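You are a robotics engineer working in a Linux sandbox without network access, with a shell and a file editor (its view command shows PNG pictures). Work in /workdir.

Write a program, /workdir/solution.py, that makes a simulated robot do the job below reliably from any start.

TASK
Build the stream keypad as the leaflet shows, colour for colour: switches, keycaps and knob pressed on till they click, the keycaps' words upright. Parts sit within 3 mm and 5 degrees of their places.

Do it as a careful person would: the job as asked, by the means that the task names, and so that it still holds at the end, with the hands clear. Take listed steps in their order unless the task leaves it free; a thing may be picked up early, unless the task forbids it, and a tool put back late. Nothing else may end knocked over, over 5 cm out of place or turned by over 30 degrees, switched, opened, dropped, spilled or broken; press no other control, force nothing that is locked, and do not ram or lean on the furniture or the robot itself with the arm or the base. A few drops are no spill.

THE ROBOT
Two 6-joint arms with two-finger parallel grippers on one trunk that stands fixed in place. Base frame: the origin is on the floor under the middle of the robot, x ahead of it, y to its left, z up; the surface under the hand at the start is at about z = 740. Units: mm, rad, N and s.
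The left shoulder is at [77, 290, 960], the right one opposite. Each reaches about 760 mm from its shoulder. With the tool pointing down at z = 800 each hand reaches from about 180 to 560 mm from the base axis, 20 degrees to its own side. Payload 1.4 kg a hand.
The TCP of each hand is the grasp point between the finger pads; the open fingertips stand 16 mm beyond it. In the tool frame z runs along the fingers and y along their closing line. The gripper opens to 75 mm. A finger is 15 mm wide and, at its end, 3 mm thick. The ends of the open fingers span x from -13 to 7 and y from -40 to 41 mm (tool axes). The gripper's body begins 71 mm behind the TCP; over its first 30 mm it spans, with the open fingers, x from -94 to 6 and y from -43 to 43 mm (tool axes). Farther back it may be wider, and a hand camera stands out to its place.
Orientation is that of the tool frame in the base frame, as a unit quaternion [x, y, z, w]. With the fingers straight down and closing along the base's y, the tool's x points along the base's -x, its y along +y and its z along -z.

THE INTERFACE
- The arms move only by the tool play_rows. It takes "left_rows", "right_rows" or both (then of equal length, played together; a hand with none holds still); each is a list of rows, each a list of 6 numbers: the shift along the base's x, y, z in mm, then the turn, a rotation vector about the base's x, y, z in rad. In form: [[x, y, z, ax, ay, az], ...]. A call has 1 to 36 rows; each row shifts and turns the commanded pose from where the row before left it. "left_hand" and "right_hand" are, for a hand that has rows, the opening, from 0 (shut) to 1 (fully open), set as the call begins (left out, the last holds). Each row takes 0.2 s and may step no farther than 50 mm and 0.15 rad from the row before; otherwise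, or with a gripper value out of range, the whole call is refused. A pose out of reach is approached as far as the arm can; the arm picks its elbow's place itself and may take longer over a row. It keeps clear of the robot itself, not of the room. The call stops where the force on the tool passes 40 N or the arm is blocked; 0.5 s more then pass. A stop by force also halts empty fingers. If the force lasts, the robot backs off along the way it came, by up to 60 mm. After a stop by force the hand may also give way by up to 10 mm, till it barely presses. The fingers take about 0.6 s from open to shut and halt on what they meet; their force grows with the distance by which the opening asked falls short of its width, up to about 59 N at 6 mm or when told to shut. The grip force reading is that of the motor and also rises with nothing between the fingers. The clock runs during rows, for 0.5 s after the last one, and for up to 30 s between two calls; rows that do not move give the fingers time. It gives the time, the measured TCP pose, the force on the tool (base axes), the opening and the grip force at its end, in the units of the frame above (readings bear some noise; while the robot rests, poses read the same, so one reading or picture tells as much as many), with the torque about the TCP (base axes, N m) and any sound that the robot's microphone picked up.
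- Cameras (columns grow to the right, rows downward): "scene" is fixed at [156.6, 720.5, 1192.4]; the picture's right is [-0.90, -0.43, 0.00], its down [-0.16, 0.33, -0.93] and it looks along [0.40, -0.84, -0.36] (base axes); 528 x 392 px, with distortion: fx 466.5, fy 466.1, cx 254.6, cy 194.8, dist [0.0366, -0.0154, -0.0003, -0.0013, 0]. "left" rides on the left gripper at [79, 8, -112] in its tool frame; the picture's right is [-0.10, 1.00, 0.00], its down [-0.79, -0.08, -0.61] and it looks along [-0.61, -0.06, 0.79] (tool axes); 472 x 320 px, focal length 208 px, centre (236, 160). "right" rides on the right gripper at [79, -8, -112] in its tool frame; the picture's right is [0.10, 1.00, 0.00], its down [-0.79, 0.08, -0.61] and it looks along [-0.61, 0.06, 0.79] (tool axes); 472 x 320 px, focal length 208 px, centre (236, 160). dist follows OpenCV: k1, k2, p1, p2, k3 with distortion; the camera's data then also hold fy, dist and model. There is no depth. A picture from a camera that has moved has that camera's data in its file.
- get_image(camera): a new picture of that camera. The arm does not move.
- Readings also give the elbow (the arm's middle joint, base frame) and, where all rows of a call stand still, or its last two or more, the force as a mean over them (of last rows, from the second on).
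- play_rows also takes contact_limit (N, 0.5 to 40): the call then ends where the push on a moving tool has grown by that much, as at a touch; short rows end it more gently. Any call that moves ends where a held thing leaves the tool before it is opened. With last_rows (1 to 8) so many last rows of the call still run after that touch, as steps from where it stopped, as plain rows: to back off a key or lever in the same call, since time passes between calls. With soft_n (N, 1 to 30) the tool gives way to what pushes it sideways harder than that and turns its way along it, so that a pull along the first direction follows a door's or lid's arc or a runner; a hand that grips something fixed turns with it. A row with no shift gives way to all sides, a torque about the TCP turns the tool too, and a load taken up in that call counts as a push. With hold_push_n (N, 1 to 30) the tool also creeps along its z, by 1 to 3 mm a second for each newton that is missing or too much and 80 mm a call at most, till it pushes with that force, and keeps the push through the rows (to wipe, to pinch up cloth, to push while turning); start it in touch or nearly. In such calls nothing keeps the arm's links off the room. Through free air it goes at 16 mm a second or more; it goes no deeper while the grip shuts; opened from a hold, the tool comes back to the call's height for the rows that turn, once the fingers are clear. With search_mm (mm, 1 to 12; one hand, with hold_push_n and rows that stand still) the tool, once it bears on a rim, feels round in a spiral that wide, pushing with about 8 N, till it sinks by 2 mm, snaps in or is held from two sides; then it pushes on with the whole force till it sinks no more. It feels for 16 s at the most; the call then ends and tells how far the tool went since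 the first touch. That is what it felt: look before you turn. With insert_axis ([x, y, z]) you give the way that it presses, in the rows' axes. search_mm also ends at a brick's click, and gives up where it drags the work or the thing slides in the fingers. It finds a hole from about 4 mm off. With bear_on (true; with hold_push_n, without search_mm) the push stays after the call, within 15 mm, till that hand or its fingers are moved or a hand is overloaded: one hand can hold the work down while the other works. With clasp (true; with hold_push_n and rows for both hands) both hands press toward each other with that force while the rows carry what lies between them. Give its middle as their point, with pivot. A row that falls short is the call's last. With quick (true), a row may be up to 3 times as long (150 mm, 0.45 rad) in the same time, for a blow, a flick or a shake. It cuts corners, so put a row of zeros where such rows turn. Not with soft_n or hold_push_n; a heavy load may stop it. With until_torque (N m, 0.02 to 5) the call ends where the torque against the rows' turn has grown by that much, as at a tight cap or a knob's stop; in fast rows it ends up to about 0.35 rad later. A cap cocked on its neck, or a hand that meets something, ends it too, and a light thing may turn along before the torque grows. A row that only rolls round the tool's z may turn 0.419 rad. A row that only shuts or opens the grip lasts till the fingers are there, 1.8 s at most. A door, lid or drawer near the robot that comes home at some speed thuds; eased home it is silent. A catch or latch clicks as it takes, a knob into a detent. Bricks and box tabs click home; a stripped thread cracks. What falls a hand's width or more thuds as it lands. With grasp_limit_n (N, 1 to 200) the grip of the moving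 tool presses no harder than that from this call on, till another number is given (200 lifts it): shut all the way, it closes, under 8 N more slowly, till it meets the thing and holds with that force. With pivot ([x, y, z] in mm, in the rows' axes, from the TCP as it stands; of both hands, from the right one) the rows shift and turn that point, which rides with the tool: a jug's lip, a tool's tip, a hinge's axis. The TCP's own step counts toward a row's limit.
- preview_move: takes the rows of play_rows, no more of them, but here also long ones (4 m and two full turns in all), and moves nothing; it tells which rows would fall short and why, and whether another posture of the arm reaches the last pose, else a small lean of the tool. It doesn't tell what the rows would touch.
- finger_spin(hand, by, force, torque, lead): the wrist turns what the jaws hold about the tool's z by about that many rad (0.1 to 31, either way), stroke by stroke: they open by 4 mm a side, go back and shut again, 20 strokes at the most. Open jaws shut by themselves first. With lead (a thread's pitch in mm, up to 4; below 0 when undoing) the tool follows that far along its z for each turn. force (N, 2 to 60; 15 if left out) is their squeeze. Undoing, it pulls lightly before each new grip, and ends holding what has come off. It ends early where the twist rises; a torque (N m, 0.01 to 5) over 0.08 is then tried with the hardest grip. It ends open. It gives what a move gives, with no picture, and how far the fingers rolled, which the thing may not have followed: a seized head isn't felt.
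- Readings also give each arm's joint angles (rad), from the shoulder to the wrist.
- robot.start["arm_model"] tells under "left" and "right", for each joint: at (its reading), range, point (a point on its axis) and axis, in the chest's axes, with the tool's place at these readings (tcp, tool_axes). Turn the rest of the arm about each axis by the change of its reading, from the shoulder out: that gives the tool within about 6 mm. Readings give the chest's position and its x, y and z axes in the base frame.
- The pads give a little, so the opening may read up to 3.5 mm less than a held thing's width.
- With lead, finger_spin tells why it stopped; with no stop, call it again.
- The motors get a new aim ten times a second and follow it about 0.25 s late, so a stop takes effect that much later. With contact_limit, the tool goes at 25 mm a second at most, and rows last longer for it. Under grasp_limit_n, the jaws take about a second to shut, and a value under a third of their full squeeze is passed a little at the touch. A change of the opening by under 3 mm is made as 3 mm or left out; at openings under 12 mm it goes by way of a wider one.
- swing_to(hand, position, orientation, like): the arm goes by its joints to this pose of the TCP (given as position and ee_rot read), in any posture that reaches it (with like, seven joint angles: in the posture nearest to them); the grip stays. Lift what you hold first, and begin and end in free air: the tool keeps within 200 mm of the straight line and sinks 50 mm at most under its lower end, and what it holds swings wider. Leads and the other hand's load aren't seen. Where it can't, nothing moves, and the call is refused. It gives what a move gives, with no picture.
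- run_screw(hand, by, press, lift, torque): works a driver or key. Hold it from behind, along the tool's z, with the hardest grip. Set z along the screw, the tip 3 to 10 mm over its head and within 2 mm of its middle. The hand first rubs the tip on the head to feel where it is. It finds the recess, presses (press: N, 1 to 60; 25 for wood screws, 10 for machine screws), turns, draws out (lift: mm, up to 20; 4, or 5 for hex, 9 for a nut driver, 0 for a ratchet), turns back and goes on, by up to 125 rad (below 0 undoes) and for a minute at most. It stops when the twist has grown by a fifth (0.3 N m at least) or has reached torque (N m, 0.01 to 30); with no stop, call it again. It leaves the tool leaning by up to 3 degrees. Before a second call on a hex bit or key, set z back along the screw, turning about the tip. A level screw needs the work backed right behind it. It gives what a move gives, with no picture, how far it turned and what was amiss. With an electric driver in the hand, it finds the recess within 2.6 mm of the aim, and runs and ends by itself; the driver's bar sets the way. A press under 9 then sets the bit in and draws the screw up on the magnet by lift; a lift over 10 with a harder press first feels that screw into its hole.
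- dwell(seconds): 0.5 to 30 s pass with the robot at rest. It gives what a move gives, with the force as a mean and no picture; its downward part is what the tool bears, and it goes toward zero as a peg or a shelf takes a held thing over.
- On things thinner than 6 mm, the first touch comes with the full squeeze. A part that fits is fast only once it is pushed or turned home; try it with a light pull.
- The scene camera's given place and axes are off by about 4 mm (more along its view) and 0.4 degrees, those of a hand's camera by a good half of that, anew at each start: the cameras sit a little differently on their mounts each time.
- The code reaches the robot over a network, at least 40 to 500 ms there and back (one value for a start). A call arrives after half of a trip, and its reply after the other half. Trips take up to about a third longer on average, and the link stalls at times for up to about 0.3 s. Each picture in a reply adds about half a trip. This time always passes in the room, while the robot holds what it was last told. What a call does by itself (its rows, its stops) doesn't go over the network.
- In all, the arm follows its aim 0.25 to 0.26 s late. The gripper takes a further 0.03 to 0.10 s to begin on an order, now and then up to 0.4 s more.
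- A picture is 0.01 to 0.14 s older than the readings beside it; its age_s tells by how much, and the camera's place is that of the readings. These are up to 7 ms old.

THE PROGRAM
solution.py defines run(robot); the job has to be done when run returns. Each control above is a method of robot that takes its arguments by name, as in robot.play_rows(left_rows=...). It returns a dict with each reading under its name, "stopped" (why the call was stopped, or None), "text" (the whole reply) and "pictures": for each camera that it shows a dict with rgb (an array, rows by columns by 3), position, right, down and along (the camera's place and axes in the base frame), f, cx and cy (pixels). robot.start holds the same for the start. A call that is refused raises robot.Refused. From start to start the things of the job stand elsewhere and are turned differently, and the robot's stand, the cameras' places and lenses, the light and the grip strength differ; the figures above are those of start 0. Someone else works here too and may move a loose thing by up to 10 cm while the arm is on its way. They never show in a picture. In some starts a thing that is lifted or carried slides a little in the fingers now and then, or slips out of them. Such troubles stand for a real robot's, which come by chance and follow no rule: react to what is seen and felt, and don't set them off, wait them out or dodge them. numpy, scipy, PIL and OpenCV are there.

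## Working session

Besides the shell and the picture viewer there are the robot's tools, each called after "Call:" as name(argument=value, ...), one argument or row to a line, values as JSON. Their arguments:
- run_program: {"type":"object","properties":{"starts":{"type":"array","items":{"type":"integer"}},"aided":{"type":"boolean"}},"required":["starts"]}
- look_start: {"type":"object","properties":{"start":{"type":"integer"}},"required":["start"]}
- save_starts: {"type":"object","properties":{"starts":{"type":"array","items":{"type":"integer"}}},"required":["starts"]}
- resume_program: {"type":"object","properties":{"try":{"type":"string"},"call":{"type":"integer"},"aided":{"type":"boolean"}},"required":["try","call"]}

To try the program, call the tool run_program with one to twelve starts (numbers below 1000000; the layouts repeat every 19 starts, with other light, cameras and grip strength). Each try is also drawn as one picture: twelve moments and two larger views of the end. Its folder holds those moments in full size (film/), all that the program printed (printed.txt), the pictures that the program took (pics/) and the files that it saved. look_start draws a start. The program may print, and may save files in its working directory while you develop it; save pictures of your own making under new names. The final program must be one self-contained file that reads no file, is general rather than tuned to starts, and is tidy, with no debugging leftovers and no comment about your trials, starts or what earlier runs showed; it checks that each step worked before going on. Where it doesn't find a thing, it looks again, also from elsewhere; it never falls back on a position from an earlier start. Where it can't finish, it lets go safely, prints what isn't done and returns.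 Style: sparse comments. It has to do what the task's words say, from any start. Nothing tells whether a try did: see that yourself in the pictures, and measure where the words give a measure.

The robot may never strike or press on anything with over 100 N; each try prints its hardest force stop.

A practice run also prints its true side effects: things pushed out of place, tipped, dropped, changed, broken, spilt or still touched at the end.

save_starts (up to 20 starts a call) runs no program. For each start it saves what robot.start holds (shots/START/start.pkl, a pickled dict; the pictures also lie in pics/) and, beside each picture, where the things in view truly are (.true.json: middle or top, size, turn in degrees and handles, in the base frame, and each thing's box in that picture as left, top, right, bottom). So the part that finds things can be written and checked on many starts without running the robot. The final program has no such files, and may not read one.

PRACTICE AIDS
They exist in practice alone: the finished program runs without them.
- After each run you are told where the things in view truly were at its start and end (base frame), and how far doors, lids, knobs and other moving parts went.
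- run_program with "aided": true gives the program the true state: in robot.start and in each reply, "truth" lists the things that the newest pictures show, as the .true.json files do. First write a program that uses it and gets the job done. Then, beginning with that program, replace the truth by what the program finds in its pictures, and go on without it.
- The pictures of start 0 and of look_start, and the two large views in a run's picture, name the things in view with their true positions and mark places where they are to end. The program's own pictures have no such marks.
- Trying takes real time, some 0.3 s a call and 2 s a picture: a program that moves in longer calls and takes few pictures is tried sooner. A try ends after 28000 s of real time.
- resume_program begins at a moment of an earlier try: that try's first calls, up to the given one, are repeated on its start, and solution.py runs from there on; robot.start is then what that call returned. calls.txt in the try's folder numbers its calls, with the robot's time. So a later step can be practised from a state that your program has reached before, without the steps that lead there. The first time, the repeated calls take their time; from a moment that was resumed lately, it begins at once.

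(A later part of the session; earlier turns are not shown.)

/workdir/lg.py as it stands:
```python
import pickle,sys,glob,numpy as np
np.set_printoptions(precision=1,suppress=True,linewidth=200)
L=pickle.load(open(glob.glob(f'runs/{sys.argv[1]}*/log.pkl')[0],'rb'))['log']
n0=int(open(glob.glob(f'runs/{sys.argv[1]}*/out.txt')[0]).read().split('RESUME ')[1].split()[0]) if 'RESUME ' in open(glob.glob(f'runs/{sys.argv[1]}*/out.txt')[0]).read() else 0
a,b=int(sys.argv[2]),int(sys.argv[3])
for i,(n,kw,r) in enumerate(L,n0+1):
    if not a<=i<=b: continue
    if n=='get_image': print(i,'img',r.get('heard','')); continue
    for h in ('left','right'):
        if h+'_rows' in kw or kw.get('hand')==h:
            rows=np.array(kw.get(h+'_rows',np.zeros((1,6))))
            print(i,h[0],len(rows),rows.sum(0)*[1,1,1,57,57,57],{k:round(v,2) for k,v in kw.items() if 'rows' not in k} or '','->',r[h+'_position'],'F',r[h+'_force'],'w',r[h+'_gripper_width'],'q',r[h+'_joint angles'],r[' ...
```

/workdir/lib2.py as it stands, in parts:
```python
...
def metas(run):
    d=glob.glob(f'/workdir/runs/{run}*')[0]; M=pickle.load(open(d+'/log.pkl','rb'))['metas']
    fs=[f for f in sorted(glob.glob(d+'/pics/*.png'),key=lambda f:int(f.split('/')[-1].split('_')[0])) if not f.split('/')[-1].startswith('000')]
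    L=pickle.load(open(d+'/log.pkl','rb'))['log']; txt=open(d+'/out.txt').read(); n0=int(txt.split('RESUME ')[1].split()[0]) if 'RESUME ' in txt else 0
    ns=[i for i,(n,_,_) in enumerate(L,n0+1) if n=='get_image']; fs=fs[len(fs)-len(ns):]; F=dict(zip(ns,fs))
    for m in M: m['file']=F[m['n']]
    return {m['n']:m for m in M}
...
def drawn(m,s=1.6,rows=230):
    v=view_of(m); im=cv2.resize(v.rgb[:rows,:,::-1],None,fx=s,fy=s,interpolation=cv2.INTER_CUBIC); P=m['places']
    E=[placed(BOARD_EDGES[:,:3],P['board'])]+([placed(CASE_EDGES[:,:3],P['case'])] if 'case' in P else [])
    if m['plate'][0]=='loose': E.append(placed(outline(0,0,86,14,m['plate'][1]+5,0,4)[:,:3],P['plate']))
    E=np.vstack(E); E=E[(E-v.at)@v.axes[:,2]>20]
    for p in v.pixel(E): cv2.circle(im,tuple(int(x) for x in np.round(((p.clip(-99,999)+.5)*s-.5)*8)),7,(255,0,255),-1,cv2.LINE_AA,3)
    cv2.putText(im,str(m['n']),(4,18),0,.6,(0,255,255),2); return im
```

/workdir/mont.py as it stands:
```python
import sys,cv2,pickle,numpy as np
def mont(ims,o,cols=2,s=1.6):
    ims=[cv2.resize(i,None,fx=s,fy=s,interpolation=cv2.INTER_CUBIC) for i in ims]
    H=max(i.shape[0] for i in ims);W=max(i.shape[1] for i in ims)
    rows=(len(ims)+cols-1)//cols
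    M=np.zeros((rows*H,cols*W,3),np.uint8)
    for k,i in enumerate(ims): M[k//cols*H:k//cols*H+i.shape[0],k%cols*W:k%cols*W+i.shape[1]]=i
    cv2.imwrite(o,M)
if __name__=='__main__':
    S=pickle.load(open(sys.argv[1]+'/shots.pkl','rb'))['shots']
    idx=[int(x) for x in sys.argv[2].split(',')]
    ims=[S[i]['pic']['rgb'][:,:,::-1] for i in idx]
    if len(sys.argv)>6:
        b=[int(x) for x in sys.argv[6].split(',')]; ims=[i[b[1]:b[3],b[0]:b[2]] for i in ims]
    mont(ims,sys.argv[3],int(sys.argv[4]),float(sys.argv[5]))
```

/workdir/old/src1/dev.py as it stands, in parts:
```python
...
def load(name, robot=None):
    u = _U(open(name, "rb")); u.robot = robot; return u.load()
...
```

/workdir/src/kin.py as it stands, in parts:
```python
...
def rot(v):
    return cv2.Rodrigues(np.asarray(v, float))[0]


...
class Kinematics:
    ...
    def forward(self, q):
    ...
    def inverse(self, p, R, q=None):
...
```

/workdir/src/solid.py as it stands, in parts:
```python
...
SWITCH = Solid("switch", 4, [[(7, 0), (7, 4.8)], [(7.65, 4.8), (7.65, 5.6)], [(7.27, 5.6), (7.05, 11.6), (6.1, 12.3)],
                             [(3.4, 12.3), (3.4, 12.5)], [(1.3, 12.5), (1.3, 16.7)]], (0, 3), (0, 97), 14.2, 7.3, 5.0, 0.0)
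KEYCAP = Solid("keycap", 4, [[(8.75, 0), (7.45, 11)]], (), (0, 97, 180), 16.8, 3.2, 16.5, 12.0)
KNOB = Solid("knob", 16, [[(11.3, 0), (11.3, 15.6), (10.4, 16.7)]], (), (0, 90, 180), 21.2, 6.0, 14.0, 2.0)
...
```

View /workdir/v/a.png

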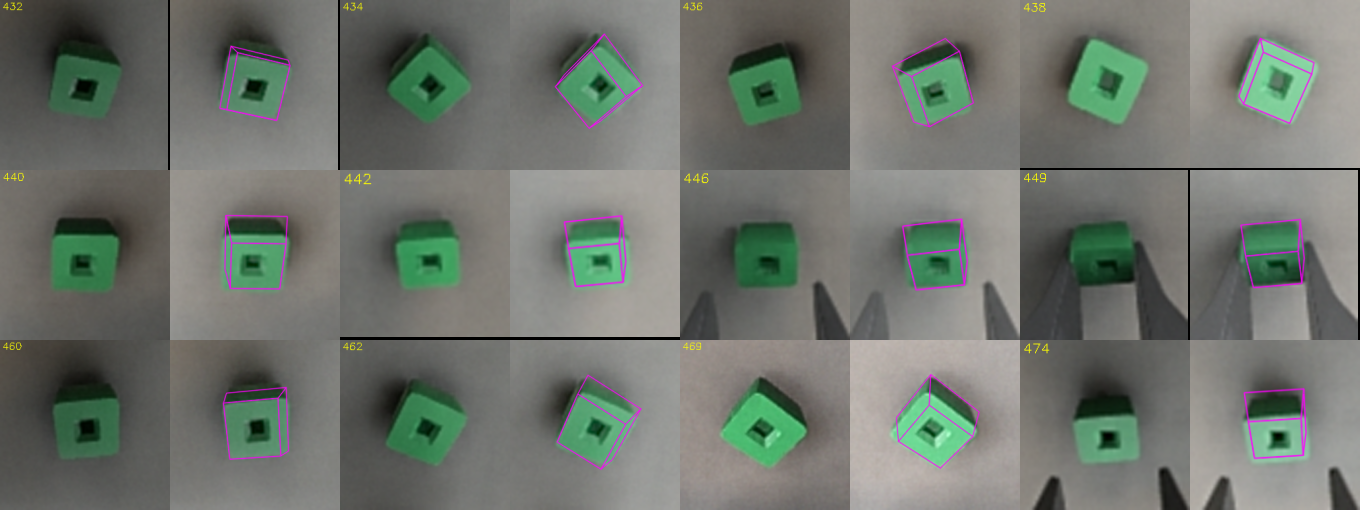

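```bash
cd /workdir && grep -h "press\|MOUNTED\|NO CLICK\|STOP" runs/047_start0/out.txt | cut -c1-150 | head -70; echo; grep -n "green keycap" runs/047_start2/out.txt | cut -c1-100 | tail -5
```

```text
170   pressed [-1.2  0.1  4.3] TRUE du 0 dv 1 h 0 yaw -2 tilt 0
173 MOUNTED red switch ['snap'] TRUE du 0 dv 1 h 0 yaw -1 tilt 0
207   press 7 [ 4.9 -3.   5.2] 13.2 []
208   press 13 [ 4.1 -2.1 10.7] 13.2 []
209   press 19 [-0.3  0.5 14.1] 13.2 []
210   pressed [0.4 0.1 3.4] TRUE du 0 dv 1 h 1 yaw -90 tilt 1
227   press 8 [ 1.6 -1.3 11.6] 6.3 []
228   press 14 [-1.9  0.9 15.9] 6.3 []
229   press 20 [-3.4  1.3 21. ] 6.3 ['snap']
231 MOUNTED yellow switch ['snap'] TRUE du 0 dv 1 h 0 yaw -91 tilt 0
299   press 7 [0.1 0.1 4.6] 14.2 []
300   press 13 [ 2.4 -1.6  9.1] 14.2 []
301   press 19 [ 0.1 -0.1 14.6] 14.2 []
302   pressed [0.8 0.7 3. ] TRUE du 1 dv 1 h 1 yaw 0 tilt 2
319   press 8 [-0.6 -0.7 10.1] 6.6 []
320   press 14 [-4.5  2.8 15.6] 6.6 []
321   press 20 [-0.9 -0.1 22.8] 6.6 ['snap']
323 MOUNTED blue switch ['snap'] TRUE du 1 dv 1 h 0 yaw 0 tilt 0
356   press 7 [4.2 2.7 5.2] 12.9 []
357   press 13 [ 3.3  1.9 10. ] 12.9 []
358   press 19 [ 2.4  1.6 14.9] 12.9 ['snap']
359   pressed [-0.4 -0.4  3.1] TRUE du 1 dv 0 h 0 yaw 179 tilt 0
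362 MOUNTED green switch ['snap'] TRUE du 1 dv 0 h 0 yaw 179 tilt 0
386   press 7 [1.8 0.4 5.3] 13.2 []
387   press 13 [ 3.9  2.1 10.5] 13.2 []
388   press 19 [-1.2 -1.2 12.9] 13.2 []
389   pressed [-0.3 -0.7  5.4] TRUE du 2 dv 0 h 4 yaw -1 tilt 0
402   press 8 [ 2.3  1.9 12.6] 5.9 ['snap']
404 MOUNTED purple switch ['snap'] TRUE du 1 dv 0 h 0 yaw 0 tilt 0
432   press 7 [-4.2 -2.7  7.5] 13.2 []
433   press 13 [-3.8 -1.9 13.5] 13.2 []
434   press 19 [-0.1  0.1 20.1] 13.2 ['snap']
435   pressed [-0.5 -0.2  0.6] TRUE du 1 dv 0 h 0 yaw 0 tilt 0
438 MOUNTED orange switch ['snap'] TRUE du 1 dv 0 h 0 yaw 0 tilt 0
470   press 7 [-4.1  3.2  8.7] 16.5 []
471   press 13 [-4.   2.8 14.1] 16.5 []
472   press 19 [-0.1  0.2 21.1] 16.5 ['snap']
473   pressed [-0.5  1.1 12.4] TRUE du 1 dv 1 h 12 yaw -1 tilt 1
476 MOUNTED white keycap ['snap'] TRUE du 0 dv 1 h 12 yaw -1 tilt 0
557   press 7 [-2.9  3.1  7.9] 16.5 []
558   press 13 [-1.7  1.4 13.3] 16.5 []
559   press 19 [-2.4  2.1 19.9] 16.5 ['snap']
560   pressed [ 1.5  2.8 11.7] TRUE du 1 dv 1 h 12 yaw 0 tilt 1
563 MOUNTED green keycap ['snap'] TRUE du 0 dv 1 h 12 yaw 0 tilt 0
612   press 7 [-0.2  0.2  8.4] 16.8 []
613   press 13 [ 1.2 -0.7 14.9] 16.8 []
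614   press 19 [-1.9  1.7 19. ] 16.8 ['snap']
615   pressed [ 0.7  1.4 12.1] TRUE du 1 dv 1 h 12 yaw 0 tilt 0
618 MOUNTED orange keycap ['snap'] TRUE du 1 dv 1 h 12 yaw 0 tilt 0
643   press 7 [-0.9 -0.7  5.2] 16.5 []
644   press 13 [ 3.8  2.7 10.6] 16.5 ['snap']
645   pressed [-0.4  0.3 15.2] TRUE du 1 dv 0 h 12 yaw 1 tilt 1
648 MOUNTED red keycap ['snap'] TRUE du 1 dv 0 h 12 yaw -1 tilt 0
702   press 7 [-1.9 -1.7  7.6] 16.5 []
703   press 13 [-3.1 -1.7 13.2] 16.5 []
704   press 19 [-1.9 -1.2 18.8] 16.5 ['snap']
705   pressed [-0.6  0.7 12.3] TRUE du 1 dv 0 h 12 yaw -1 tilt 1
708 MOUNTED blue keycap ['snap'] TRUE du 1 dv 0 h 12 yaw -1 tilt 0
739   pressed [ 0.6 -0.  15.6] TRUE du 1 dv -1 h 12 yaw 0 tilt 1
742 MOUNTED yellow keycap ['snap'] TRUE du 1 dv -1 h 12 yaw -1 tilt 0
771   press 7 [-4.1 -2.1  7.4] 21.1 []
772   press 13 [-2.3 -1.1 12.7] 21.1 []
773   press 19 [ 0.9  0.1 19.7] 21.1 ['snap']
774   pressed [-1.9  0.9  2.6] TRUE du 0 dv -1 h 2 yaw -108 tilt 0
777 MOUNTED teal knob ['snap'] TRUE du 0 dv -1 h 2 yaw -108 tilt 0

338:470   seen green keycap right [ 417.5 -156.3  740. ] areas [207.] gains [972.] margin 179 [ 2.3 
339:472   seen green keycap right [ 417.5 -156.4  740. ] areas [208. 314.] gains [ 984. 1050.] margi
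342:472 plan green keycap cost 2.5 right direct opening 27.5 hold [ 5.5 -0.  17.3] tool z [ 0.6  0.3
373:517 MOUNTED green keycap ['snap'] TRUE du 0 dv 0 h 12 yaw 9 tilt 0
```

```bash
cd /workdir && ls runs | tail -40; awk '/CKPT whitekeycap/,/CKPT greenkeycap/' runs/047_start2/out.txt | cut -c1-200 | tail -32
```

```text
038_start4
039_start12
039_start4
040_start0
040_start1
040_start10
040_start11
040_start12
040_start2
040_start3
040_start5
040_start6
040_start7
040_start8
040_start9
041_start13
041_start14
041_start15
041_start16
041_start17
041_start18
041_start23
041_start25
041_start31
042_start0
042_start12
042_start2
042_start4
043_start0
043_start2
044_start0
044_start2
045_start0
045_start12
046_start0
046_start12
047_start0
047_start11
047_start12
047_start2
474   track [ 0.5 -0.2  0. ] 1.0 area 113 gain 1044 [1.4 0.1 0.2 0. ] [(140, 108), (29, 28)] | ERR [1.8 0.2 0.5] dyaw 1 tilt 0/0
476   track [0.4 0.2 0. ] -1.1 area 102 gain 921 [1.2 0.  0.1 0. ] [(59, 49), (1, 1)] | ERR [2.2 0.4 0.5] dyaw 0 tilt 0/0
476   hover 24 [2.1 0.9 2.1] [-0.6  0.6  1.7]
478   track [0.3 0.  0. ] -0.2 area 91 gain 902 [0.8 0.1 0.1 0. ] [(37, 32), (0, 0)] | ERR [2.5 0.4 0.5] dyaw -0 tilt 0/0
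478   hover 18 [1.4 0.3 1. ] [-0.7  1.2  2. ]
480   track [ 0.  -0.2  0. ] 1.2 area 94 gain 947 [0.8 0.1 0.1 0. ] [(37, 33), (0, 0)] | ERR [2.5 0.2 0.5] dyaw 1 tilt 0/0
480   hover 18 [0.4 0.9 0.3] [0.2 0.5 1.8]
481   at part [0.5 0.3 0.8] [0.1 0.1 0.9]
482   gripped 16.7 [-0.5  0.6  2.3]
483   track [1.1 1.1 0. ] -0.3 area 80 gain 762 [0. 0. 0. 0.] [(6, 5), (0, 0)] | ERR [ 3.6  1.4 -0.5] dyaw -0 tilt 0/0
483   hold [ 5.5  0.1 18.4] planned [ 5.5 -0.  17.3] turn [0.4 0.3 0.3] {'board': (6, 5), 'case': (0, 0)}
483   lost green [ 419.7 -155.4  740. ]
489   hover 12 [-1.5 -0.3 -2.6] [-0.7  0.1  1. ]
491   hover 6 [-0.3 -1.5 -3.5] [ 0.3 -0.2  0.9]
493   hover 6 [-0.7  0.1 -0.1] [-0.5 -0.4  1.5]
494   landed [-0.3  0.2 14.9] [-0.1 -0.2  1.4]
496   refit {'board': (307, 136), 'case': (102, 24)}
496   refitted {'board': (311, 218), 'case': (101, 67)}
496   touch [0. 0.] [-0.1  1.  13.2] [-0.3  1.9 10.5] 16.7 {'board': (311, 218), 'case': (101, 67)} TRUE du 0 dv 0 h 13 yaw 1 tilt 1 []
497   press 7 [-0.7 -1.1  9. ] 16.7 []
498   press 13 [ 0.6  1.7 16.3] 16.7 []
499 STOP right stopped in row 6 (right hand): the arm was blocked; the commanded pose is now the measured one [-0.8 -0.4 20.4]
499   press 19 [-0.8 -0.4 20.4] 16.7 []
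499   pressed [-1.3  0.3 14.9] TRUE du 0 dv 0 h 13 yaw 0 tilt 1
507   hover 12 [ 1.4  3.4 -1. ] [-0.2 -0.3  1.3]
509   hover 7 [ 1.2  1.4 -0.4] [0.2 0.  2.2]
511   hover 7 [-0.5  0.4 -0.6] [ 0.4 -0.4  1.5]
513   press 8 [-1.7  0.4 10.6] 7.5 []
514   press 14 [-1.2  0.5 16.2] 7.5 []
515   press 20 [-2.5  0.7 22.4] 7.5 ['snap']
517 MOUNTED green keycap ['snap'] TRUE du 0 dv 0 h 12 yaw 9 tilt 0
517 CKPT greenkeycap 517 cpu 79
```

```bash
cd /workdir && cat > t17.py <<'EOF'
from lib2 import *
run=sys.argv[1]; key=(sys.argv[2],sys.argv[3]); M=metas(run)
for n in sorted(M):
    if int(sys.argv[4])<=n<=int(sys.argv[5]):
        m=M[n]; t=m['known'].get(key); c=[x for x in m['truth'] if x['name']=='keypad case']
        print(n,m['arm'],t and (t['centre'],t['yaw'],t['tilt'],t['foot_top_z']), c and (c[0]['centre'],c[0]['yaw']))
EOF
python3 t17.py 047_start2 green keycap 485 540; python3 lg.py 047_start2 497 517 | cut -c1-220
```

```text
487 right ([519.0, 111.0, 822.0], -91.0, 1, [816.0, 827.0]) ([523.0, 60.0, 766.0], -91.0)
489 right ([522.0, 113.0, 800.0], -91.0, 0, [795.0, 806.0]) ([523.0, 60.0, 766.0], -91.0)
491 right ([523.0, 112.0, 794.0], -91.0, 0, [788.0, 799.0]) ([523.0, 60.0, 766.0], -91.0)
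493 right ([522.0, 113.0, 797.0], -91.0, 1, [791.0, 803.0]) ([523.0, 60.0, 766.0], -91.0)
496 right ([524.0, 113.0, 788.0], -90.0, 1, [782.0, 793.0]) ([523.0, 60.0, 766.0], -91.0)
505 left ([524.0, 113.0, 788.0], -82.0, 0, [782.0, 793.0]) ([523.0, 60.0, 766.0], -91.0)
507 left ([524.0, 113.0, 788.0], -82.0, 0, [782.0, 793.0]) ([523.0, 60.0, 766.0], -91.0)
509 left ([524.0, 113.0, 788.0], -82.0, 0, [782.0, 793.0]) ([523.0, 60.0, 766.0], -91.0)
511 left ([524.0, 113.0, 788.0], -82.0, 0, [782.0, 793.0]) ([523.0, 60.0, 766.0], -91.0)
519 left ([524.0, 113.0, 787.0], -82.0, 0, [781.0, 792.0]) ([523.0, 60.0, 766.0], -91.0)
521 left ([524.0, 113.0, 787.0], -82.0, 0, [781.0, 792.0]) ([523.0, 60.0, 766.0], -91.0)
523 left ([524.0, 113.0, 787.0], -82.0, 0, [781.0, 792.0]) ([523.0, 60.0, 766.0], -91.0)
525 left ([524.0, 113.0, 787.0], -82.0, 0, [781.0, 792.0]) ([523.0, 60.0, 766.0], -91.0)
527 left ([524.0, 113.0, 787.0], -82.0, 0, [781.0, 792.0]) ([523.0, 60.0, 766.0], -91.0)
529 left ([524.0, 113.0, 787.0], -82.0, 0, [781.0, 792.0]) ([523.0, 60.0, 766.0], -91.0)
532 left ([524.0, 113.0, 787.0], -82.0, 0, [781.0, 792.0]) ([523.0, 60.0, 766.0], -91.0)
536 left ([524.0, 113.0, 787.0], -82.0, 0, [781.0, 792.0]) ([523.0, 60.0, 766.0], -91.0)
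497 r 6 [-5.8 -0.5 -3.7 -0.2  1.6 -0.7]  -> [516.4, 115.5, 801.7] F [-1.4, -0.8, 9.3] w 16.7 q [0.822, 1.25, 0.0, 0.656, 0.688, 2.051, 0.703]  
498 r 6 [-24.  -18.6 -34.9  -4.    5.9   0.5]  -> [515.2, 115.1, 799.0] F [1.3, 0.6, 15.7] w 16.7 q [0.822, 1.264, 0.0, 0.634, 0.709, 2.047, 0.707]  
499 r 6 [-24.8 -19.6 -30.7  -3.8   5.8   0.3]  -> [516.4, 115.9, 803.4] F [0.2, 0.0, 4.0] w 16.7 q [0.824, 1.248, 0.0, 0.653, 0.693, 2.056, 0.71] stopped in row 6 (right hand): the arm was blocked; the commanded pose is 
500 r 4 [0. 0. 0. 0. 0. 0.] {'right_hand': 0.29} -> [516.3, 114.8, 803.8] F [-2.9, -3.7, 0.7] w 21.8 q [0.822, 1.248, 0.0, 0.651, 0.696, 2.056, 0.707]  
501 r 8 [-0.8  5.2 52.9  0.6 -1.7  0.9]  -> [511.2, 115.1, 827.1] F [-1.2, -1.9, -1.6] w 21.8 q [0.829, 1.243, 0.0, 0.564, 0.81, 2.056, 0.703]  Traceback (most recent call last):
  File "/workdir/lg.py", line 12, in <module>
    print(i,h[0],len(rows),rows.sum(0)*[1,1,1,57,57,57],{k:round(v,2) for k,v in kw.items() if 'rows' not in k} or '','->',r[h+'_position'],'F',r[h+'_force'],'w',r[h+'_gripper_width'],'q',r[h+'_joint angles'],r['stopped'] or '',r.get('heard',''))
                                                           ~~~~~^^^^^
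TypeError: type str doesn't define __round__ method
```

```bash
cd /workdir && for d in runs/04[2-7]_* runs/03[5-9]_*; do echo "$d: $(awk '/  press /{f=$0} /MOUNTED/{ if (f ~ /snap/) {n=split(f,a,/[][]/); split(a[2],b," "); printf "%s%s:%.0f ", substr($3,1,1), substr($4,1,1), b[3]} ; f=""}' $d/out.txt 2>/dev/null)"; done; grep -h "blocked" runs/04*/out.txt | wc -l; cat t14.py
```

```text
runs/042_start0: ys:18 gs:14 ps:14 os:20 gk:19 bk:19 tk:22 
runs/042_start12: rs:21 ys:13 os:21 wk:13 gk:21 yk:22 tk:15 
runs/042_start2: rs:18 ys:15 bs:23 gs:14 os:22 wk:22 gk:19 ok:21 rk:19 yk:22 tk:22 
runs/042_start4: rs:22 ys:22 bs:22 gs:22 ps:22 os:23 gk:16 ok:14 rk:9 bk:20 yk:19 tk:16 
runs/043_start0: 
runs/043_start2: 
runs/044_start0: 
runs/044_start2: 
runs/045_start0: 
runs/045_start12: 
runs/046_start0: 
runs/046_start12: 
runs/047_start0: ys:21 bs:23 gs:15 ps:13 os:20 wk:21 gk:20 ok:19 rk:11 bk:19 tk:20 
runs/047_start11: 
runs/047_start12: rs:20 ys:21 gs:14 ps:15 os:22 wk:13 ok:11 rk:22 bk:22 yk:22 tk:15 
runs/047_start2: rs:21 ys:14 bs:23 gs:15 ps:17 os:22 wk:21 gk:22 ok:20 rk:17 bk:23 yk:19 
runs/035_start4: 
runs/036_start0: 
runs/037_start4: 
runs/038_start4: 
runs/039_start12: 
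runs/039_start4: bs:-2 ps:-2 os:-2 wk:10 gk:10 ok:12 rk:12 bk:10 yk:9 tk:-2 
6
# commanded (sum of rows) minus measured joints, over time
from lib2 import *
run,hand,a,b,step=sys.argv[1],sys.argv[2],int(sys.argv[3]),int(sys.argv[4]),int(sys.argv[5])
L=pickle.load(open(f'runs/{run}/log.pkl','rb'))['log']; st=pickle.load(open('shots/%d/start.pkl'%(int(run.split('start')[1])%19),'rb'))
K=Kinematics(st['arm_model'][hand],np.array(st['chest position'])); q=np.array(st[hand+'_joint angles'])[K.use]; p,R,_=K.forward(q); k=0
for i,(n,kw,r) in enumerate(L,1):
    if n=='swing_to' and kw['hand']==hand: p,R=np.array(kw['position']),Rotation.from_quat(kw['orientation']).as_matrix()
    if hand+'_rows' not in kw: continue
    for row in kw[hand+'_rows']: p=p+row[:3]; R=rot(row[3:])@R
    q=np.array(r[hand+'_joint angles'])[K.use]
    if r['stopped']: p,R,_=K.forward(q)
    extra=[l for l in r['text'].split('\n') if not l.startswith(('left','right','chest','time','heard'))]
    k+=1
    if a<=i<=b and (k%step==0 or extra): print(i,len(kw[hand+'_rows']),r[hand+'_position'],'cmd-meas',p-r[hand+'_position'],'dq',np.round((K.inverse(p,R,q)[0]-q)*1000).astype(int),r[hand+'_force'],str(extra)[:150] if extra else '')
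```

```bash
cd /workdir && cat > t18.py <<'EOF'
from lib2 import *
out=[]
for d in sorted(glob.glob('runs/04[27]_*')):
  L=pickle.load(open(d+'/log.pkl','rb'))['log']; st=pickle.load(open('shots/%d/start.pkl'%(int(d.split('start')[1])%19),'rb'))
  for hand in ('left','right'):
    K=Kinematics(st['arm_model'][hand],np.array(st['chest position'])); q=np.array(st[hand+'_joint angles'])[K.use]; p,R,_=K.forward(q)
    for i,(n,kw,r) in enumerate(L,1):
        if n=='swing_to' and kw['hand']==hand: p,R=np.array(kw['position']),Rotation.from_quat(kw['orientation']).as_matrix()
        if hand+'_rows' not in kw: continue
        for row in kw[hand+'_rows']: p=p+row[:3]; R=rot(row[3:])@R
        q=np.array(r[hand+'_joint angles'])[K.use]; e=p-r[hand+'_position']; dq=K.inverse(p,R,q)[0]-q
        if r['stopped'] or np.linalg.norm(e)>70: out.append((np.linalg.norm(e),d[5:],i,hand[0],np.round(dq*1000).astype(int),r[hand+'_force'],(r['stopped'] or '')[:60]))
        if r['stopped']: p,R,_=K.forward(q)
out.sort(key=lambda o:-o[0])
for o in out[:14]+[o for o in out[14:] if o[-1]]: print('%.0f'%o[0],*o[1:])
EOF
python3 t18.py
```

```text
159 047_start2 499 r [  -5  173   57  186 -108    8] [0.2, 0.0, 4.0] stopped in row 6 (right hand): the arm was blocked; the comm
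156 042_start2 983 r [  4 170  54 193 -98   9] [-1.8, -1.9, 3.1] stopped in row 6 (right hand): the arm was blocked; the comm
150 047_start2 748 l [ -5 199 109  56 -25  -4] [-0.3, -0.2, 4.8] stopped in row 5 (left hand): the arm was blocked (hand on s
146 047_start2 712 l [ -6 192 105  57 -10  -5] [-0.1, 0.1, 5.1] stopped in row 6 (left hand): the arm was blocked (hand on s
145 047_start2 732 l [ -5 189 106  63 -22  -6] [0.4, -0.7, 5.7] stopped in row 6 (left hand): the arm was blocked (hand on s
140 042_start12 1150 r [  2 136  72 203 -69   9] [-1.1, -0.4, 3.8] stopped in row 6 (right hand): the arm was blocked; the comm
138 042_start12 152 r [  2 147  90 105 -56  15] [-2.1, -0.6, 20.7] 
134 042_start0 1256 r [ -7 217 -58 267 -51  13] [-2.5, -2.1, 22.8] 
133 042_start0 1228 r [ -6 217 -64 270 -48  15] [-2.0, -1.2, 22.5] 
132 042_start0 1270 r [ -5 217 -63 268 -47  15] [-0.4, -0.2, 24.1] 
132 042_start0 1219 r [ -3 216 -64 270 -51  13] [-1.5, -0.7, 23.1] 
132 042_start0 1237 r [ -5 217 -64 267 -49  14] [-1.8, -1.0, 23.6] 
131 047_start12 155 r [  0 147  68 114 -57   9] [-1.2, -1.0, 20.9] 
128 047_start12 356 r [ -2 125  68 180 -69  -1] [-2.9, -1.4, 20.1] 
80 042_start12 680 r [ -98  122 -123   36  248  475] [-0.1, 0.0, 0.7] stopped in row 16 (right hand): the held thing left the tool
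28 042_start12 1273 l [ -6 -61 -48 136 -43  34] [-3.4, 2.3, 4.6] stopped in row 1 (left hand): the held thing left the tool; 
16 042_start0 1300 r [ 27  -2  59 -57  66  28] [1.5, 0.4, -0.8] stopped in row 1 (right hand): the force on the tool passed 
6 047_start12 425 l [ -4  18   6 -19  -6  -4] [0.4, -1.3, 2.3] stopped in row 23 (left hand): the held thing left the tool;
```

```bash
cd /workdir && tail -32 runs/047_start11/out.txt | cut -c1-260; python3 - <<'EOF'
import json,glob
for s in range(19):
    t=json.load(open(sorted(glob.glob(f'shots/{s}/pics/*scene*.true.json'))[0])); t=t['things'] if isinstance(t,dict) else t
    print(s,[(x['name'].split()[-1],x['centre'][:2],x['yaw']) for x in t if x['name'] in('keypad work board','switch plate','keypad case')])
EOF
```

```text
95 TROUBLE the left arm does not reach [702.  91. 871.] ['    path.append(self.joints(p0 + t * (p - p0), rot(t * w) @ R0, path[-1]))', '    raise Trouble("the %s arm does not reach %s" % (self.name, np.round(p)))']
96 TROUBLE the left arm does not reach [702.  91. 871.] ['    path.append(self.joints(p0 + t * (p - p0), rot(t * w) @ R0, path[-1]))', '    raise Trouble("the %s arm does not reach %s" % (self.name, np.round(p)))']
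97 TROUBLE the left arm does not reach [702.  91. 871.] ['    path.append(self.joints(p0 + t * (p - p0), rot(t * w) @ R0, path[-1]))', '    raise Trouble("the %s arm does not reach %s" % (self.name, np.round(p)))']
98 Traceback (most recent call last):
  File "solution.py", line 2052, in run
    main(SPY)
    ~~~~^^^^^
  File "solution.py", line 2058, in main
    Job(robot).build()
    ~~~~~~~~~~~~~~~~^^
  File "solution.py", line 1606, in build
    self.go_on()
    ~~~~~~~~~~^^
  File "solution.py", line 1621, in go_on
    bench.park(arm)
    ~~~~~~~~~~^^^^^
  File "solution.py", line 1085, in park
    self.travel(arm, np.array([260, arm.side * 380, 940.0]), tool_axes(0), alone=False)
    ~~~~~~~~~~~^^^^^^^^^^^^^^^^^^^^^^^^^^^^^^^^^^^^^^^^^^^^^^^^^^^^^^^^^^^^^^^^^^^^^^^^
  File "solution.py", line 1073, in travel
    arm.lift(20)
    ~~~~~~~~^^^^
  File "solution.py", line 447, in lift
    self.follow(self.line((p + rise * UP, R), step=step), **options)
                ~~~~~~~~~^^^^^^^^^^^^^^^^^^^^^^^^^^^^^^^
  File "solution.py", line 420, in line
    path.append(self.joints(p0 + t * (p - p0), rot(t * w) @ R0, path[-1]))
                ~~~~~~~~~~~^^^^^^^^^^^^^^^^^^^^^^^^^^^^^^^^^^^^^^^^^^^^^^
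  File "solution.py", line 348, in joints
    raise Trouble("the %s arm does not reach %s" % (self.name, np.round(p)))
<run_path>.Trouble: the left arm does not reach [702.  91. 871.]

0 [('case', [627.0, -20.0], -90.0), ('plate', [717.0, -20.0], -90.0), ('board', [622.0, -20.0], -90.0)]
1 [('case', [627.0, 130.0], -90.0), ('plate', [717.0, 130.0], -90.0), ('board', [622.0, 130.0], -90.0)]
2 [('case', [627.0, 80.0], -90.0), ('plate', [717.0, 80.0], -90.0), ('board', [622.0, 80.0], -90.0)]
3 [('case', [577.0, 30.0], -90.0), ('plate', [667.0, 30.0], -90.0), ('board', [572.0, 30.0], -90.0)]
4 [('case', [527.0, 30.0], -90.0), ('plate', [617.0, 30.0], -90.0), ('board', [522.0, 30.0], -90.0)]
5 [('case', [583.0, -19.0], -89.0), ('plate', [673.0, -17.0], -89.0), ('board', [578.0, -19.0], -89.0)]
6 [('case', [627.0, -70.0], -90.0), ('plate', [717.0, -70.0], -90.0)]
7 [('case', [633.0, 43.0], -89.0), ('plate', [723.0, 44.0], -89.0), ('board', [628.0, 43.0], -89.0)]
8 [('case', [577.0, 80.0], -90.0), ('plate', [667.0, 80.0], -90.0), ('board', [572.0, 80.0], -90.0)]
9 [('case', [527.0, -20.0], -90.0), ('plate', [617.0, -20.0], -90.0), ('board', [522.0, -20.0], -90.0)]
10 [('case', [527.0, 130.0], -90.0), ('plate', [617.0, 130.0], -90.0), ('board', [522.0, 130.0], -90.0)]
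11 [('case', [637.0, -21.0], 89.0), ('plate', [717.0, 30.0], -90.0), ('board', [622.0, 30.0], -90.0)]
12 [('case', [627.0, 30.0], -90.0), ('plate', [717.0, 30.0], -90.0), ('board', [622.0, 30.0], -90.0)]
13 [('case', [534.0, 135.0], -90.0), ('plate', [624.0, 135.0], -90.0), ('board', [529.0, 135.0], -90.0)]
14 [('case', [627.0, 30.0], -90.0), ('plate', [717.0, 30.0], -90.0), ('board', [622.0, 30.0], -90.0)]
15 [('case', [577.0, 130.0], -90.0), ('plate', [667.0, 130.0], -90.0), ('board', [572.0, 130.0], -90.0)]
16 [('case', [527.0, 30.0], -90.0), ('plate', [617.0, 30.0], -90.0), ('board', [522.0, 30.0], -90.0)]
17 [('case', [577.0, -70.0], -90.0), ('plate', [667.0, -70.0], -90.0), ('board', [572.0, -70.0], -90.0)]
18 [('case', [527.0, 80.0], -90.0), ('plate', [617.0, 80.0], -90.0), ('board', [522.0, 80.0], -90.0)]
```

```bash
cd /workdir && grep -v "noted\|^[0-9]*   lost" runs/047_start11/out.txt | sed -n '1,48p' | cut -c1-230; for s in 0 2 12; do echo == $s; awk '/CKPT near/,/CKPT plate/' runs/047_start$s/out.txt | grep "plate grip\|gripped\|TROUBLE\|CKPT\|gaps \[.*case" | cut -c1-160; done
```

```text
22 find plate 0.81 [716.4  10.9 757. ] [  0.    0.  -92.1] False [([717.0, 30.0, 759.0], -90.0, 0)]
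22 find plate 0.82 [716.4  10.8 757. ] [  0.    0.  -92.1] False [([717.0, 30.0, 759.0], -90.0, 0)]
22 CKPT start 22 cpu 9
22 case goal [512.2  18.7   1.5] from [632.6 -35.3   1.5] []
25 post grip left cost 0.3 [631.5  55.9 788. ] lean 36
25 post grip right cost 0.7 [ 624.4 -129.6  786.6] lean 30
29   hover 18 [-0.3  0.1 -3.5] [-0.4 -0.7  1.6]
31   hover 12 [-0.   0.6 -1.1] [-1.1  0.   1.5]
33   hover 12 [-0.  -0.1  0.3] [ 0.8 -0.6  1.6]
34   at part [ 0.1 -0.1 -0. ] [-0.7  0.3  1.4]
35 post 11.5 [-0.2 -0.2 -1.7] [ 1.  -0.9  3.8]
35 TROUBLE the left hand missed its post on the case ['    self.drag_case(goal)', '    raise Trouble("the %s hand missed its post on the case" % arm.name)']
38 case goal [510.8  20.8   1.5] from [631.2 -33.1   1.5] []
40 post grip left cost 0.3 [631.3  56.1 788. ] lean 36
40 post grip right cost 0.7 [ 624.  -129.4  786.6] lean 30
44   hover 18 [-0.6 -2.  -0.7] [-1.4  0.4  2. ]
46   hover 12 [-1.2 -0.3 -1.9] [-1.8  0.6  2.6]
48   hover 12 [1.  0.3 1.5] [-0.4  0.2  1.5]
50   hover 12 [ 0.2 -0.5  0.5] [ 0.  -0.6  2.3]
51   at part [-0.2 -0.2  0.5] [ 0.4 -0.1  1.6]
52 post 5.5 [ 0.  -0.3 -0.6] [ 0.2 -0.6  4.1]
57   hover 18 [ 0.2 -0.9 -0.5] [0.3 1.  0.9]
59   hover 12 [-1.6 -0.3 -2.6] [-1.9 -0.3  1.5]
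61   hover 12 [1.6 0.9 2.8] [0.1 0.7 1.3]
63   hover 12 [ 0.1 -0.3 -1.3] [0.8 0.3 1.4]
64   at part [-0.4 -0.4  0.1] [0.  0.4 2.4]
65 post 4.3 [-0.3 -0.8 -0.3] [-2.9 -0.4  2.7]
66 dragged [-112.7   53.8    1.9] [(5.5, array([ 5.9, -2.1, -4.3]), array([ 6.2, -2.4,  0.3])), (4.3, array([ 5. ,  1.1, -1.2]), array([ 7.6, -0.4,  2.5]))]
75 after drag [516.8  18.9   1.6] [615.2  16.9  -1.6] [([523.0, 28.0, 766.0], 91.0, 0)] [([622.0, 30.0, 748.0], -90.0, 0)]
78 after drag [517.3  19.5   1.6] [615.6  17.6  -1.6] [([523.0, 28.0, 766.0], 91.0, 0)] [([622.0, 30.0, 748.0], -90.0, 0)]
78 CKPT near 78 cpu 12
78 plate grip left cost 5.3 False lean 53
82   refit {'board': (88, 25), 'case': (0, 0)}
82   refitted {'board': (89, 33), 'case': (0, 0)}
82   plate 0.08 [ 1.3 -3.2  0. ] [ 0.   0.  -0.4] {'board': (89, 33), 'case': (0, 0)}
82 TROUBLE the plate is no longer where it was ['    seen(self.bench.look(arm, (8, 5, 3, 2)))', '    raise Trouble("the plate is no longer where it was")']
85 TROUBLE the left arm does not reach [665.  15. 843.] ['    pace, start, end = 18 if arm.hold else 45, arm.q, arm.joints(p, R, arm.seed(p))', '    raise Trouble("the %s arm does not reach %s" % (self.name, np.round(p)))']
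88 TROUBLE the left arm does not reach [665.  15. 843.] ['    pace, start, end = 18 if arm.hold else 45, arm.q, arm.joints(p, R, arm.seed(p))', '    raise Trouble("the %s arm does not reach %s" % (self.name, np.round(p)))']
89 TROUBLE the left arm does not reach [710.  87. 883.] ['    path.append(self.joints(p0 + t * (p - p0), rot(t * w) @ R0, path[-1]))', '    raise Trouble("the %s arm does not reach %s" % (self.name, np.round(p)))']
92 TROUBLE the left arm does not reach [665.  15. 843.] ['    pace, start, end = 18 if arm.hold else 45, arm.q, arm.joints(p, R, arm.seed(p))', '    raise Trouble("the %s arm does not reach %s" % (self.name, np.round(p)))']
93 TROUBLE the left arm does not reach [703.  90. 877.] ['    path.append(self.joints(p0 + t * (p - p0), rot(t * w) @ R0, path[-1]))', '    raise Trouble("the %s arm does not reach %s" % (self.name, np.round(p)))']
94 TROUBLE the left arm does not reach [707.  89. 886.] ['    path.append(self.joints(p0 + t * (p - p0), rot(t * w) @ R0, path[-1]))', '    raise Trouble("the %s arm does not reach %s" % (self.name, np.round(p)))']
95 TROUBLE the left arm does not reach [702.  91. 871.] ['    path.append(self.joints(p0 + t * (p - p0), rot(t * w) @ R0, path[-1]))', '    raise Trouble("the %s arm does not reach %s" % (self.name, np.round(p)))']
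96 TROUBLE the left arm does not reach [702.  91. 871.] ['    path.append(self.joints(p0 + t * (p - p0), rot(t * w) @ R0, path[-1]))', '    raise Trouble("the %s arm does not reach %s" % (self.name, np.round(p)))']
97 TROUBLE the left arm does not reach [702.  91. 871.] ['    path.append(self.joints(p0 + t * (p - p0), rot(t * w) @ R0, path[-1]))', '    raise Trouble("the %s arm does not reach %s" % (self.name, np.round(p)))']
98 Traceback (most recent call last):
  File "solution.py", line 2052, in run
    main(SPY)
== 0
87 CKPT near 87 cpu 14
87 plate grip right cost 4.8 False lean 50
101 plate gripped 17.8 [ 0.  -0.9 -1.2] [-2.1 -0.2  2.3] [([717.0, -20.0, 759.0], -90.0, 0)]
112 plate grip right cost 0.5 True lean 26
121 plate gripped 8.6 [2.  0.5 0.4] [1.7 1.9 5.5] [([599.0, -65.0, 751.0], -89.0, 0)]
140 CKPT plate 140 cpu 19
== 2
108 CKPT near 108 cpu 24
108 plate grip left cost 4.4 False lean 47
119 plate gripped 18.0 [ 0.4 -0.6 -1.8] [ 1.4 -0.8  3.1] [([717.0, 79.0, 760.0], -90.0, 0)]
130 plate grip left cost 0.5 True lean 26
140 plate gripped 8.8 [-0.7  0.9  0.4] [ 0.9 -0.7  4.1] [([595.0, 123.0, 752.0], -91.0, 0)]
159 CKPT plate 159 cpu 31
== 12
62 CKPT near 62 cpu 11
62 plate grip left cost 4.4 False lean 47
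79 plate gripped 17.9 [-1.2 -0.4 -0.7] [-9.   2.5  2.7] [([717.0, 32.0, 759.0], -90.0, 0)]
90 plate grip left cost 0.5 True lean 26
104 plate gripped 8.6 [0.9 0.  0.6] [ 2.7 -2.1  5.7] [([607.0, 73.0, 751.0], -90.0, 0)]
121 CKPT plate 121 cpu 17
```

```bash
cd /workdir && python3 - <<'EOF'
from lib2 import *
M=metas('047_start11'); M2=metas('047_start0')
ims=[]
for m in [M[82],M2[min(n for n in M2 if n>88)],M2[min(n for n in M2 if n>97)]]:
    m['plate']=('x',); ims.append(drawn(m,1.4,260)); print(m['n'],m['at'],m['p'],m['tally'])
mont(ims,'v/a.png',2,1)
st=[pickle.load(open(f'shots/{s}/start.pkl','rb')) for s in range(19)]
print([s['chest position'] for s in st])
EOF
```

```text
82 [571.5  99.9 811.3] [713.2  87.5 807. ] {'board': (89, 33), 'case': (0, 0)}
89 [ 570.4 -111.5  817.6] [ 708.3 -107.   807.4] {'board': (91, 88), 'case': (0, 0)}
99 [ 565.2 -110.8  787.8] [ 702.9 -106.2  775.4] {'board': (102, 88), 'case': (0, 0)}
[[-0.2, 0.1, 960.2], [-0.0, -0.1, 960.0], [-0.0, -0.1, 960.0], [-0.1, 0.1, 960.1], [-0.1, 0.1, 960.1], [0.2, 0.1, 960.0], [-0.0, 0.2, 959.9], [-0.1, -0.0, 960.0], [0.0, -0.0, 960.0], [0.1, -0.1, 960.1], [-0.1, 0.1, 959.9], [-0.0, -0.0, 960.0], [-0.0, 0.1, 960.1], [-0.1, 0.1, 960.1], [0.0, -0.1, 960.0], [0.1, -0.2, 960.0], [-0.0, 0.1, 960.0], [-0.1, 0.1, 959.8], [0.0, 0.2, 959.9]]
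```

View /workdir/v/a.png

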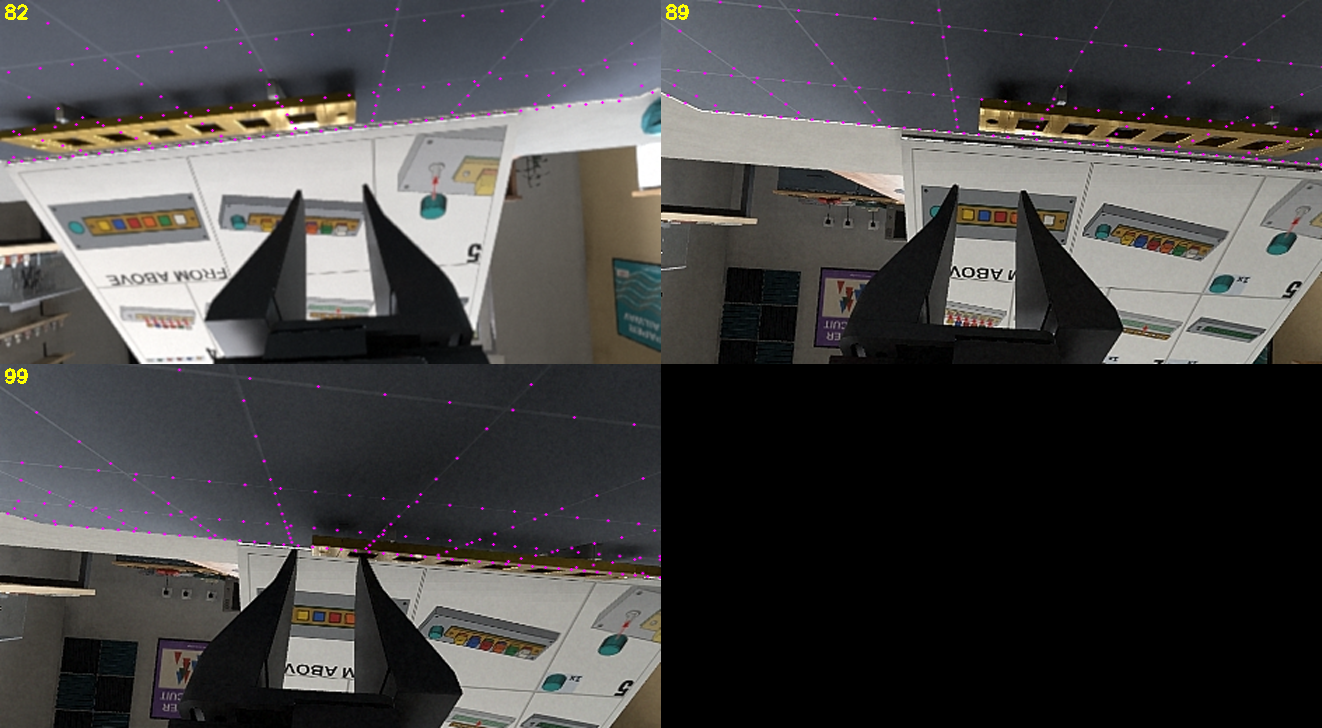

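```bash
cd /workdir && ls runs/047_start11/pics | head -8; ls runs/047_start11/pics | wc -l; cat runs/047_start11/pics/$(ls runs/047_start11/pics | grep json | sed -n 10p) | head -c 600; echo; cat ed.py; python3 - <<'EOF'
import pickle
L=pickle.load(open('/workdir/runs/047_start11/log.pkl','rb'))['log']
print(L[81][0],L[81][2].keys())
EOF
```

```text
000_left.json
000_left.png
000_right.json
000_right.png
000_scene.json
000_scene.png
004_left.json
004_left.png
64
{"position": [262.1, -239.6, 1019.0], "right": [-0.1016, 0.9948, 0.0094], "down": [0.8373, 0.0804, 0.5407], "along": [0.5371, 0.0629, -0.8412], "f": 207.5, "cx": 236.0, "cy": 160.0, "age_s": 0.056}
def sub(f,*pairs):
    f='/workdir/src/'+f+'.py'; s=open(f).read()
    for a,b in zip(pairs[::2],pairs[1::2]):
        assert s.count(a)==1,(f,a,s.count(a)); s=s.replace(a,b)
    open(f,'w').write(s)
def between(f,a,b,new):
    f='/workdir/src/'+f+'.py'; s=open(f).read(); assert s.count(a)==1,(a,s.count(a)); i=s.index(a); j=s.index(b,i+1) if b else len(s)
    open(f,'w').write(s[:i]+new+s[j:])
get_image dict_keys(['stopped', 'text', 'taken'])
```

```bash
cd /workdir && cat > t19.py <<'EOF'
# held part: truth minus predicted, in the case's frame (anchored on the case), per picture
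from lib2 import *
for run in sys.argv[1:]:
    M=metas(run); cur=None; out=[]; case=None
    for n in sorted(M):
        m=M[n]; c=[x for x in m['truth'] if x['name']=='keypad case']; case=c[0] if c else case
        if m.get('held'): cur=m['fit'][:2]; out.append('\n%d %s %s lean %.0f:'%(n,*cur,np.degrees(np.arccos(-m['R'][2,2]))))
        if not m['hold'] or cur is None or len(m['hold'][2])==8 and cur[1]!='keycap': continue
        t=m['known'].get(tuple(cur)); S={'switch':SWITCH,'keycap':KEYCAP,'knob':KNOB}[cur[1]]
        if not t or not any(x is t or x==t for x in m['truth']): continue
        mid=m['p']+m['R']@(m['hold'][0]+m['hold'][1]@S.middle); P=m['places']['case']; d=P[2]-np.radians(case['yaw'])
        tr_=rot([0,0,d])@(np.array(t['centre'])-[*case['centre'][:2],0])+[*P[:2],0]
        out.append('%s t%d/%d'%(np.round(tr_-mid).astype(int),t['tilt'],np.degrees(np.arccos(np.clip((m['R']@m['hold'][1])[2,2],-1,1)))))
    print(run,*[o for o in out])
EOF
python3 t19.py 047_start12 047_start2 | cut -c1-210
```

```text
047_start12 
135 red switch lean 33: [ 2 -1 -1] t0/0 [2 0 0] t0/0 [ 2 -1  0] t1/0 [ 2 -1 -1] t0/0 [ 2 -1 -1] t1/0 [ 2 -1 -1] t1/0 
181 yellow switch lean 17: [1 0 0] t1/0 [ 1 -1  0] t1/0 [1 0 0] t1/0 [ 1  0 -1] t1/0 [1 0 0] t1/0 [ 1  0 -1] t1/0 [ 1  0 -1] t1/0 
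220 blue switch lean 17: [ 0 -1  0] t0/0 [ 1 -1  0] t0/0 [ 1 -1  0] t1/0 [ 1 -1 -1] t1/0 [ 1 -1  0] t0/0 [ 1 -1 -1] t0/0 
260 green switch lean 25: [ 2 -1 -1] t1/0 [2 0 0] t1/0 [ 2 -1  0] t0/0 [ 2 -1  0] t0/0 [ 2 -1 -1] t0/0 
294 purple switch lean 17: [1 0 0] t1/0 [1 0 0] t1/0 [ 1 -1  0] t0/0 [1 0 0] t1/0 [1 0 0] t1/0 [1 0 0] t0/0 [1 0 0] t0/0 [ 1 -1 -1] t0/0 
343 orange switch lean 41: [0 0 1] t2/0 [0 0 0] t1/0 [-1  0  1] t1/0 [0 0 1] t2/0 
392 white keycap lean 17: [-2  0  1] t1/0 [-2  0  1] t0/0 [-2 -1  1] t0/0 [-1 -1  1] t0/0 
423 green keycap lean 42: 
449 green keycap lean 17: [-3  0 -1] t177/0 
479 green keycap lean 17: [-1 -1  0] t179/0 
502 green keycap lean 43: [-1 -2 -4] t153/4 
531 green keycap lean 9: [-1  1 -1] t179/0 
559 green keycap lean 42: [-2 -1 -3] t152/2 
590 green keycap lean 9: [ 0  1 -1] t180/0 
620 green keycap lean 17: [-1 -1 -1] t179/0 
666 green keycap lean 17: [ 0 -2  0] t179/0 
687 green keycap lean 35: [-1 -2 -4] t155/3 
716 green keycap lean 17: [-1 -1  0] t180/0 
747 green keycap lean 17: [-1 -1  0] t179/0 
785 orange keycap lean 25: [0 0 0] t1/0 [ 0  0 -1] t1/0 [ 0 -1  0] t1/0 [0 0 0] t1/0 [0 0 0] t1/0 
818 red keycap lean 33: [ 0 -1  0] t1/0 [-1 -1  1] t0/0 [-1  0  0] t0/0 [-1  0  0] t0/0 
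867 blue keycap lean 9: [ 0 -1 -1] t1/1 
892 blue keycap lean 17: [-1 -1  0] t0/0 [ 0 -1  1] t1/0 [ 0 -1  0] t1/0 [0 0 0] t0/0 [0 0 0] t0/0 
944 yellow keycap lean 9: [0 0 0] t0/0 
966 yellow keycap lean 17: [-1  0  1] t0/0 [-1  0  0] t0/0 [-1  0  0] t0/0 [-1  0  1] t0/0 
1010 teal knob lean 17: [-1 -1  1] t1/0 [-1  0  1] t0/0 [-1 -1  0] t0/0 [-1  0  0] t0/0 [-1 -1  1] t0/0
047_start2 
37 purple switch lean 9: [1 0 0] t0/0 
66 red keycap lean 41: [ 1  1 -2] t8/8 [-368  -82  -18] t0/2 [-253 -122  -10] t0/3 [-177  -77  -65] t0/0 [-179  -77  -43] t0/0 [-179  -77  -39] t0/0 [-181  -76  -42] t0/0 [-181  -76  -29] t0/0 
177 red switch lean 25: [ 1 -1 -1] t0/0 
201 red switch lean 17: [-1  0  0] t1/0 [ 0 -1  0] t0/0 [-1 -1  1] t0/0 [0 0 0] t0/0 
233 yellow switch lean 17: [ 0 -1  0] t0/0 [ 0 -1  0] t0/0 [0 0 0] t0/0 [ 1 -1  0] t0/0 
269 blue switch lean 17: [ 1 -1  0] t6/0 [ 1 -1  0] t7/0 [1 0 0] t6/0 [1 0 0] t7/0 [ 1 -1  0] t7/0 
319 green switch lean 33: [ 2 -1  0] t1/0 [ 1 -1  0] t0/0 [ 2  0 -1] t0/0 [ 1 -1  0] t0/0 [ 1 -1 -1] t0/0 
354 purple switch lean 17: [ 1 -1  0] t0/0 [ 0 -1  0] t1/0 [0 0 0] t0/0 [ 0 -1  0] t0/0 [ 1 -1  0] t0/0 
404 orange switch lean 17: [ 1 -1  0] t0/0 [ 0 -1  0] t1/0 [1 0 0] t0/0 [ 1  0 -1] t0/0 
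450 white keycap lean 17: [0 0 0] t0/0 [ 0 -1  0] t0/0 [ 0 -1 -1] t0/0 [0 0 0] t0/0 
483 green keycap lean 41: [-1  0  0] t1/1 [0 0 0] t0/0 [-1  0  0] t0/0 [-1 -1  0] t1/0 [-1 -1  0] t1/0 
532 orange keycap lean 0: [ 0 -1  0] t0/0 
556 orange keycap lean 17: [0 0 0] t0/0 [-1  0  0] t0/0 [-1  1  0] t0/0 [-1  0  0] t0/0 
586 red keycap lean 17: [-1  0  1] t1/0 [-1  0  1] t1/0 [-1  0  1] t0/0 [-1 -1  1] t0/0 [-1 -1  1] t0/0 
636 blue keycap lean 17: [ 0 -1  0] t1/1 [0 0 0] t1/0 [ 0 -1  0] t0/0 [0 0 0] t0/0 
680 yellow keycap lean 49: [-4  0  4] t2/1 [-5  0  3] t2/0 [-4  0  3] t2/0 [-4  0  4] t2/0 [-4  0  4] t2/0 
768 yellow keycap lean 49: [ 2 -5  0] t100/97 
793 yellow keycap lean 30: [-1 -3  0] t21/18 
818 yellow keycap lean 17: [ 0 -1  1] t1/0 [0 0 0] t0/0 [-1  0  1] t0/0 [0 0 1] t0/0 [-1  0  1] t0/0 
853 teal knob lean 25: [0 0 0] t1/0 [ 1  0 -1] t0/0 [0 0 0] t0/0 [ 0 -1  0] t0/0 [ 1 -1 -1] t0/0
```

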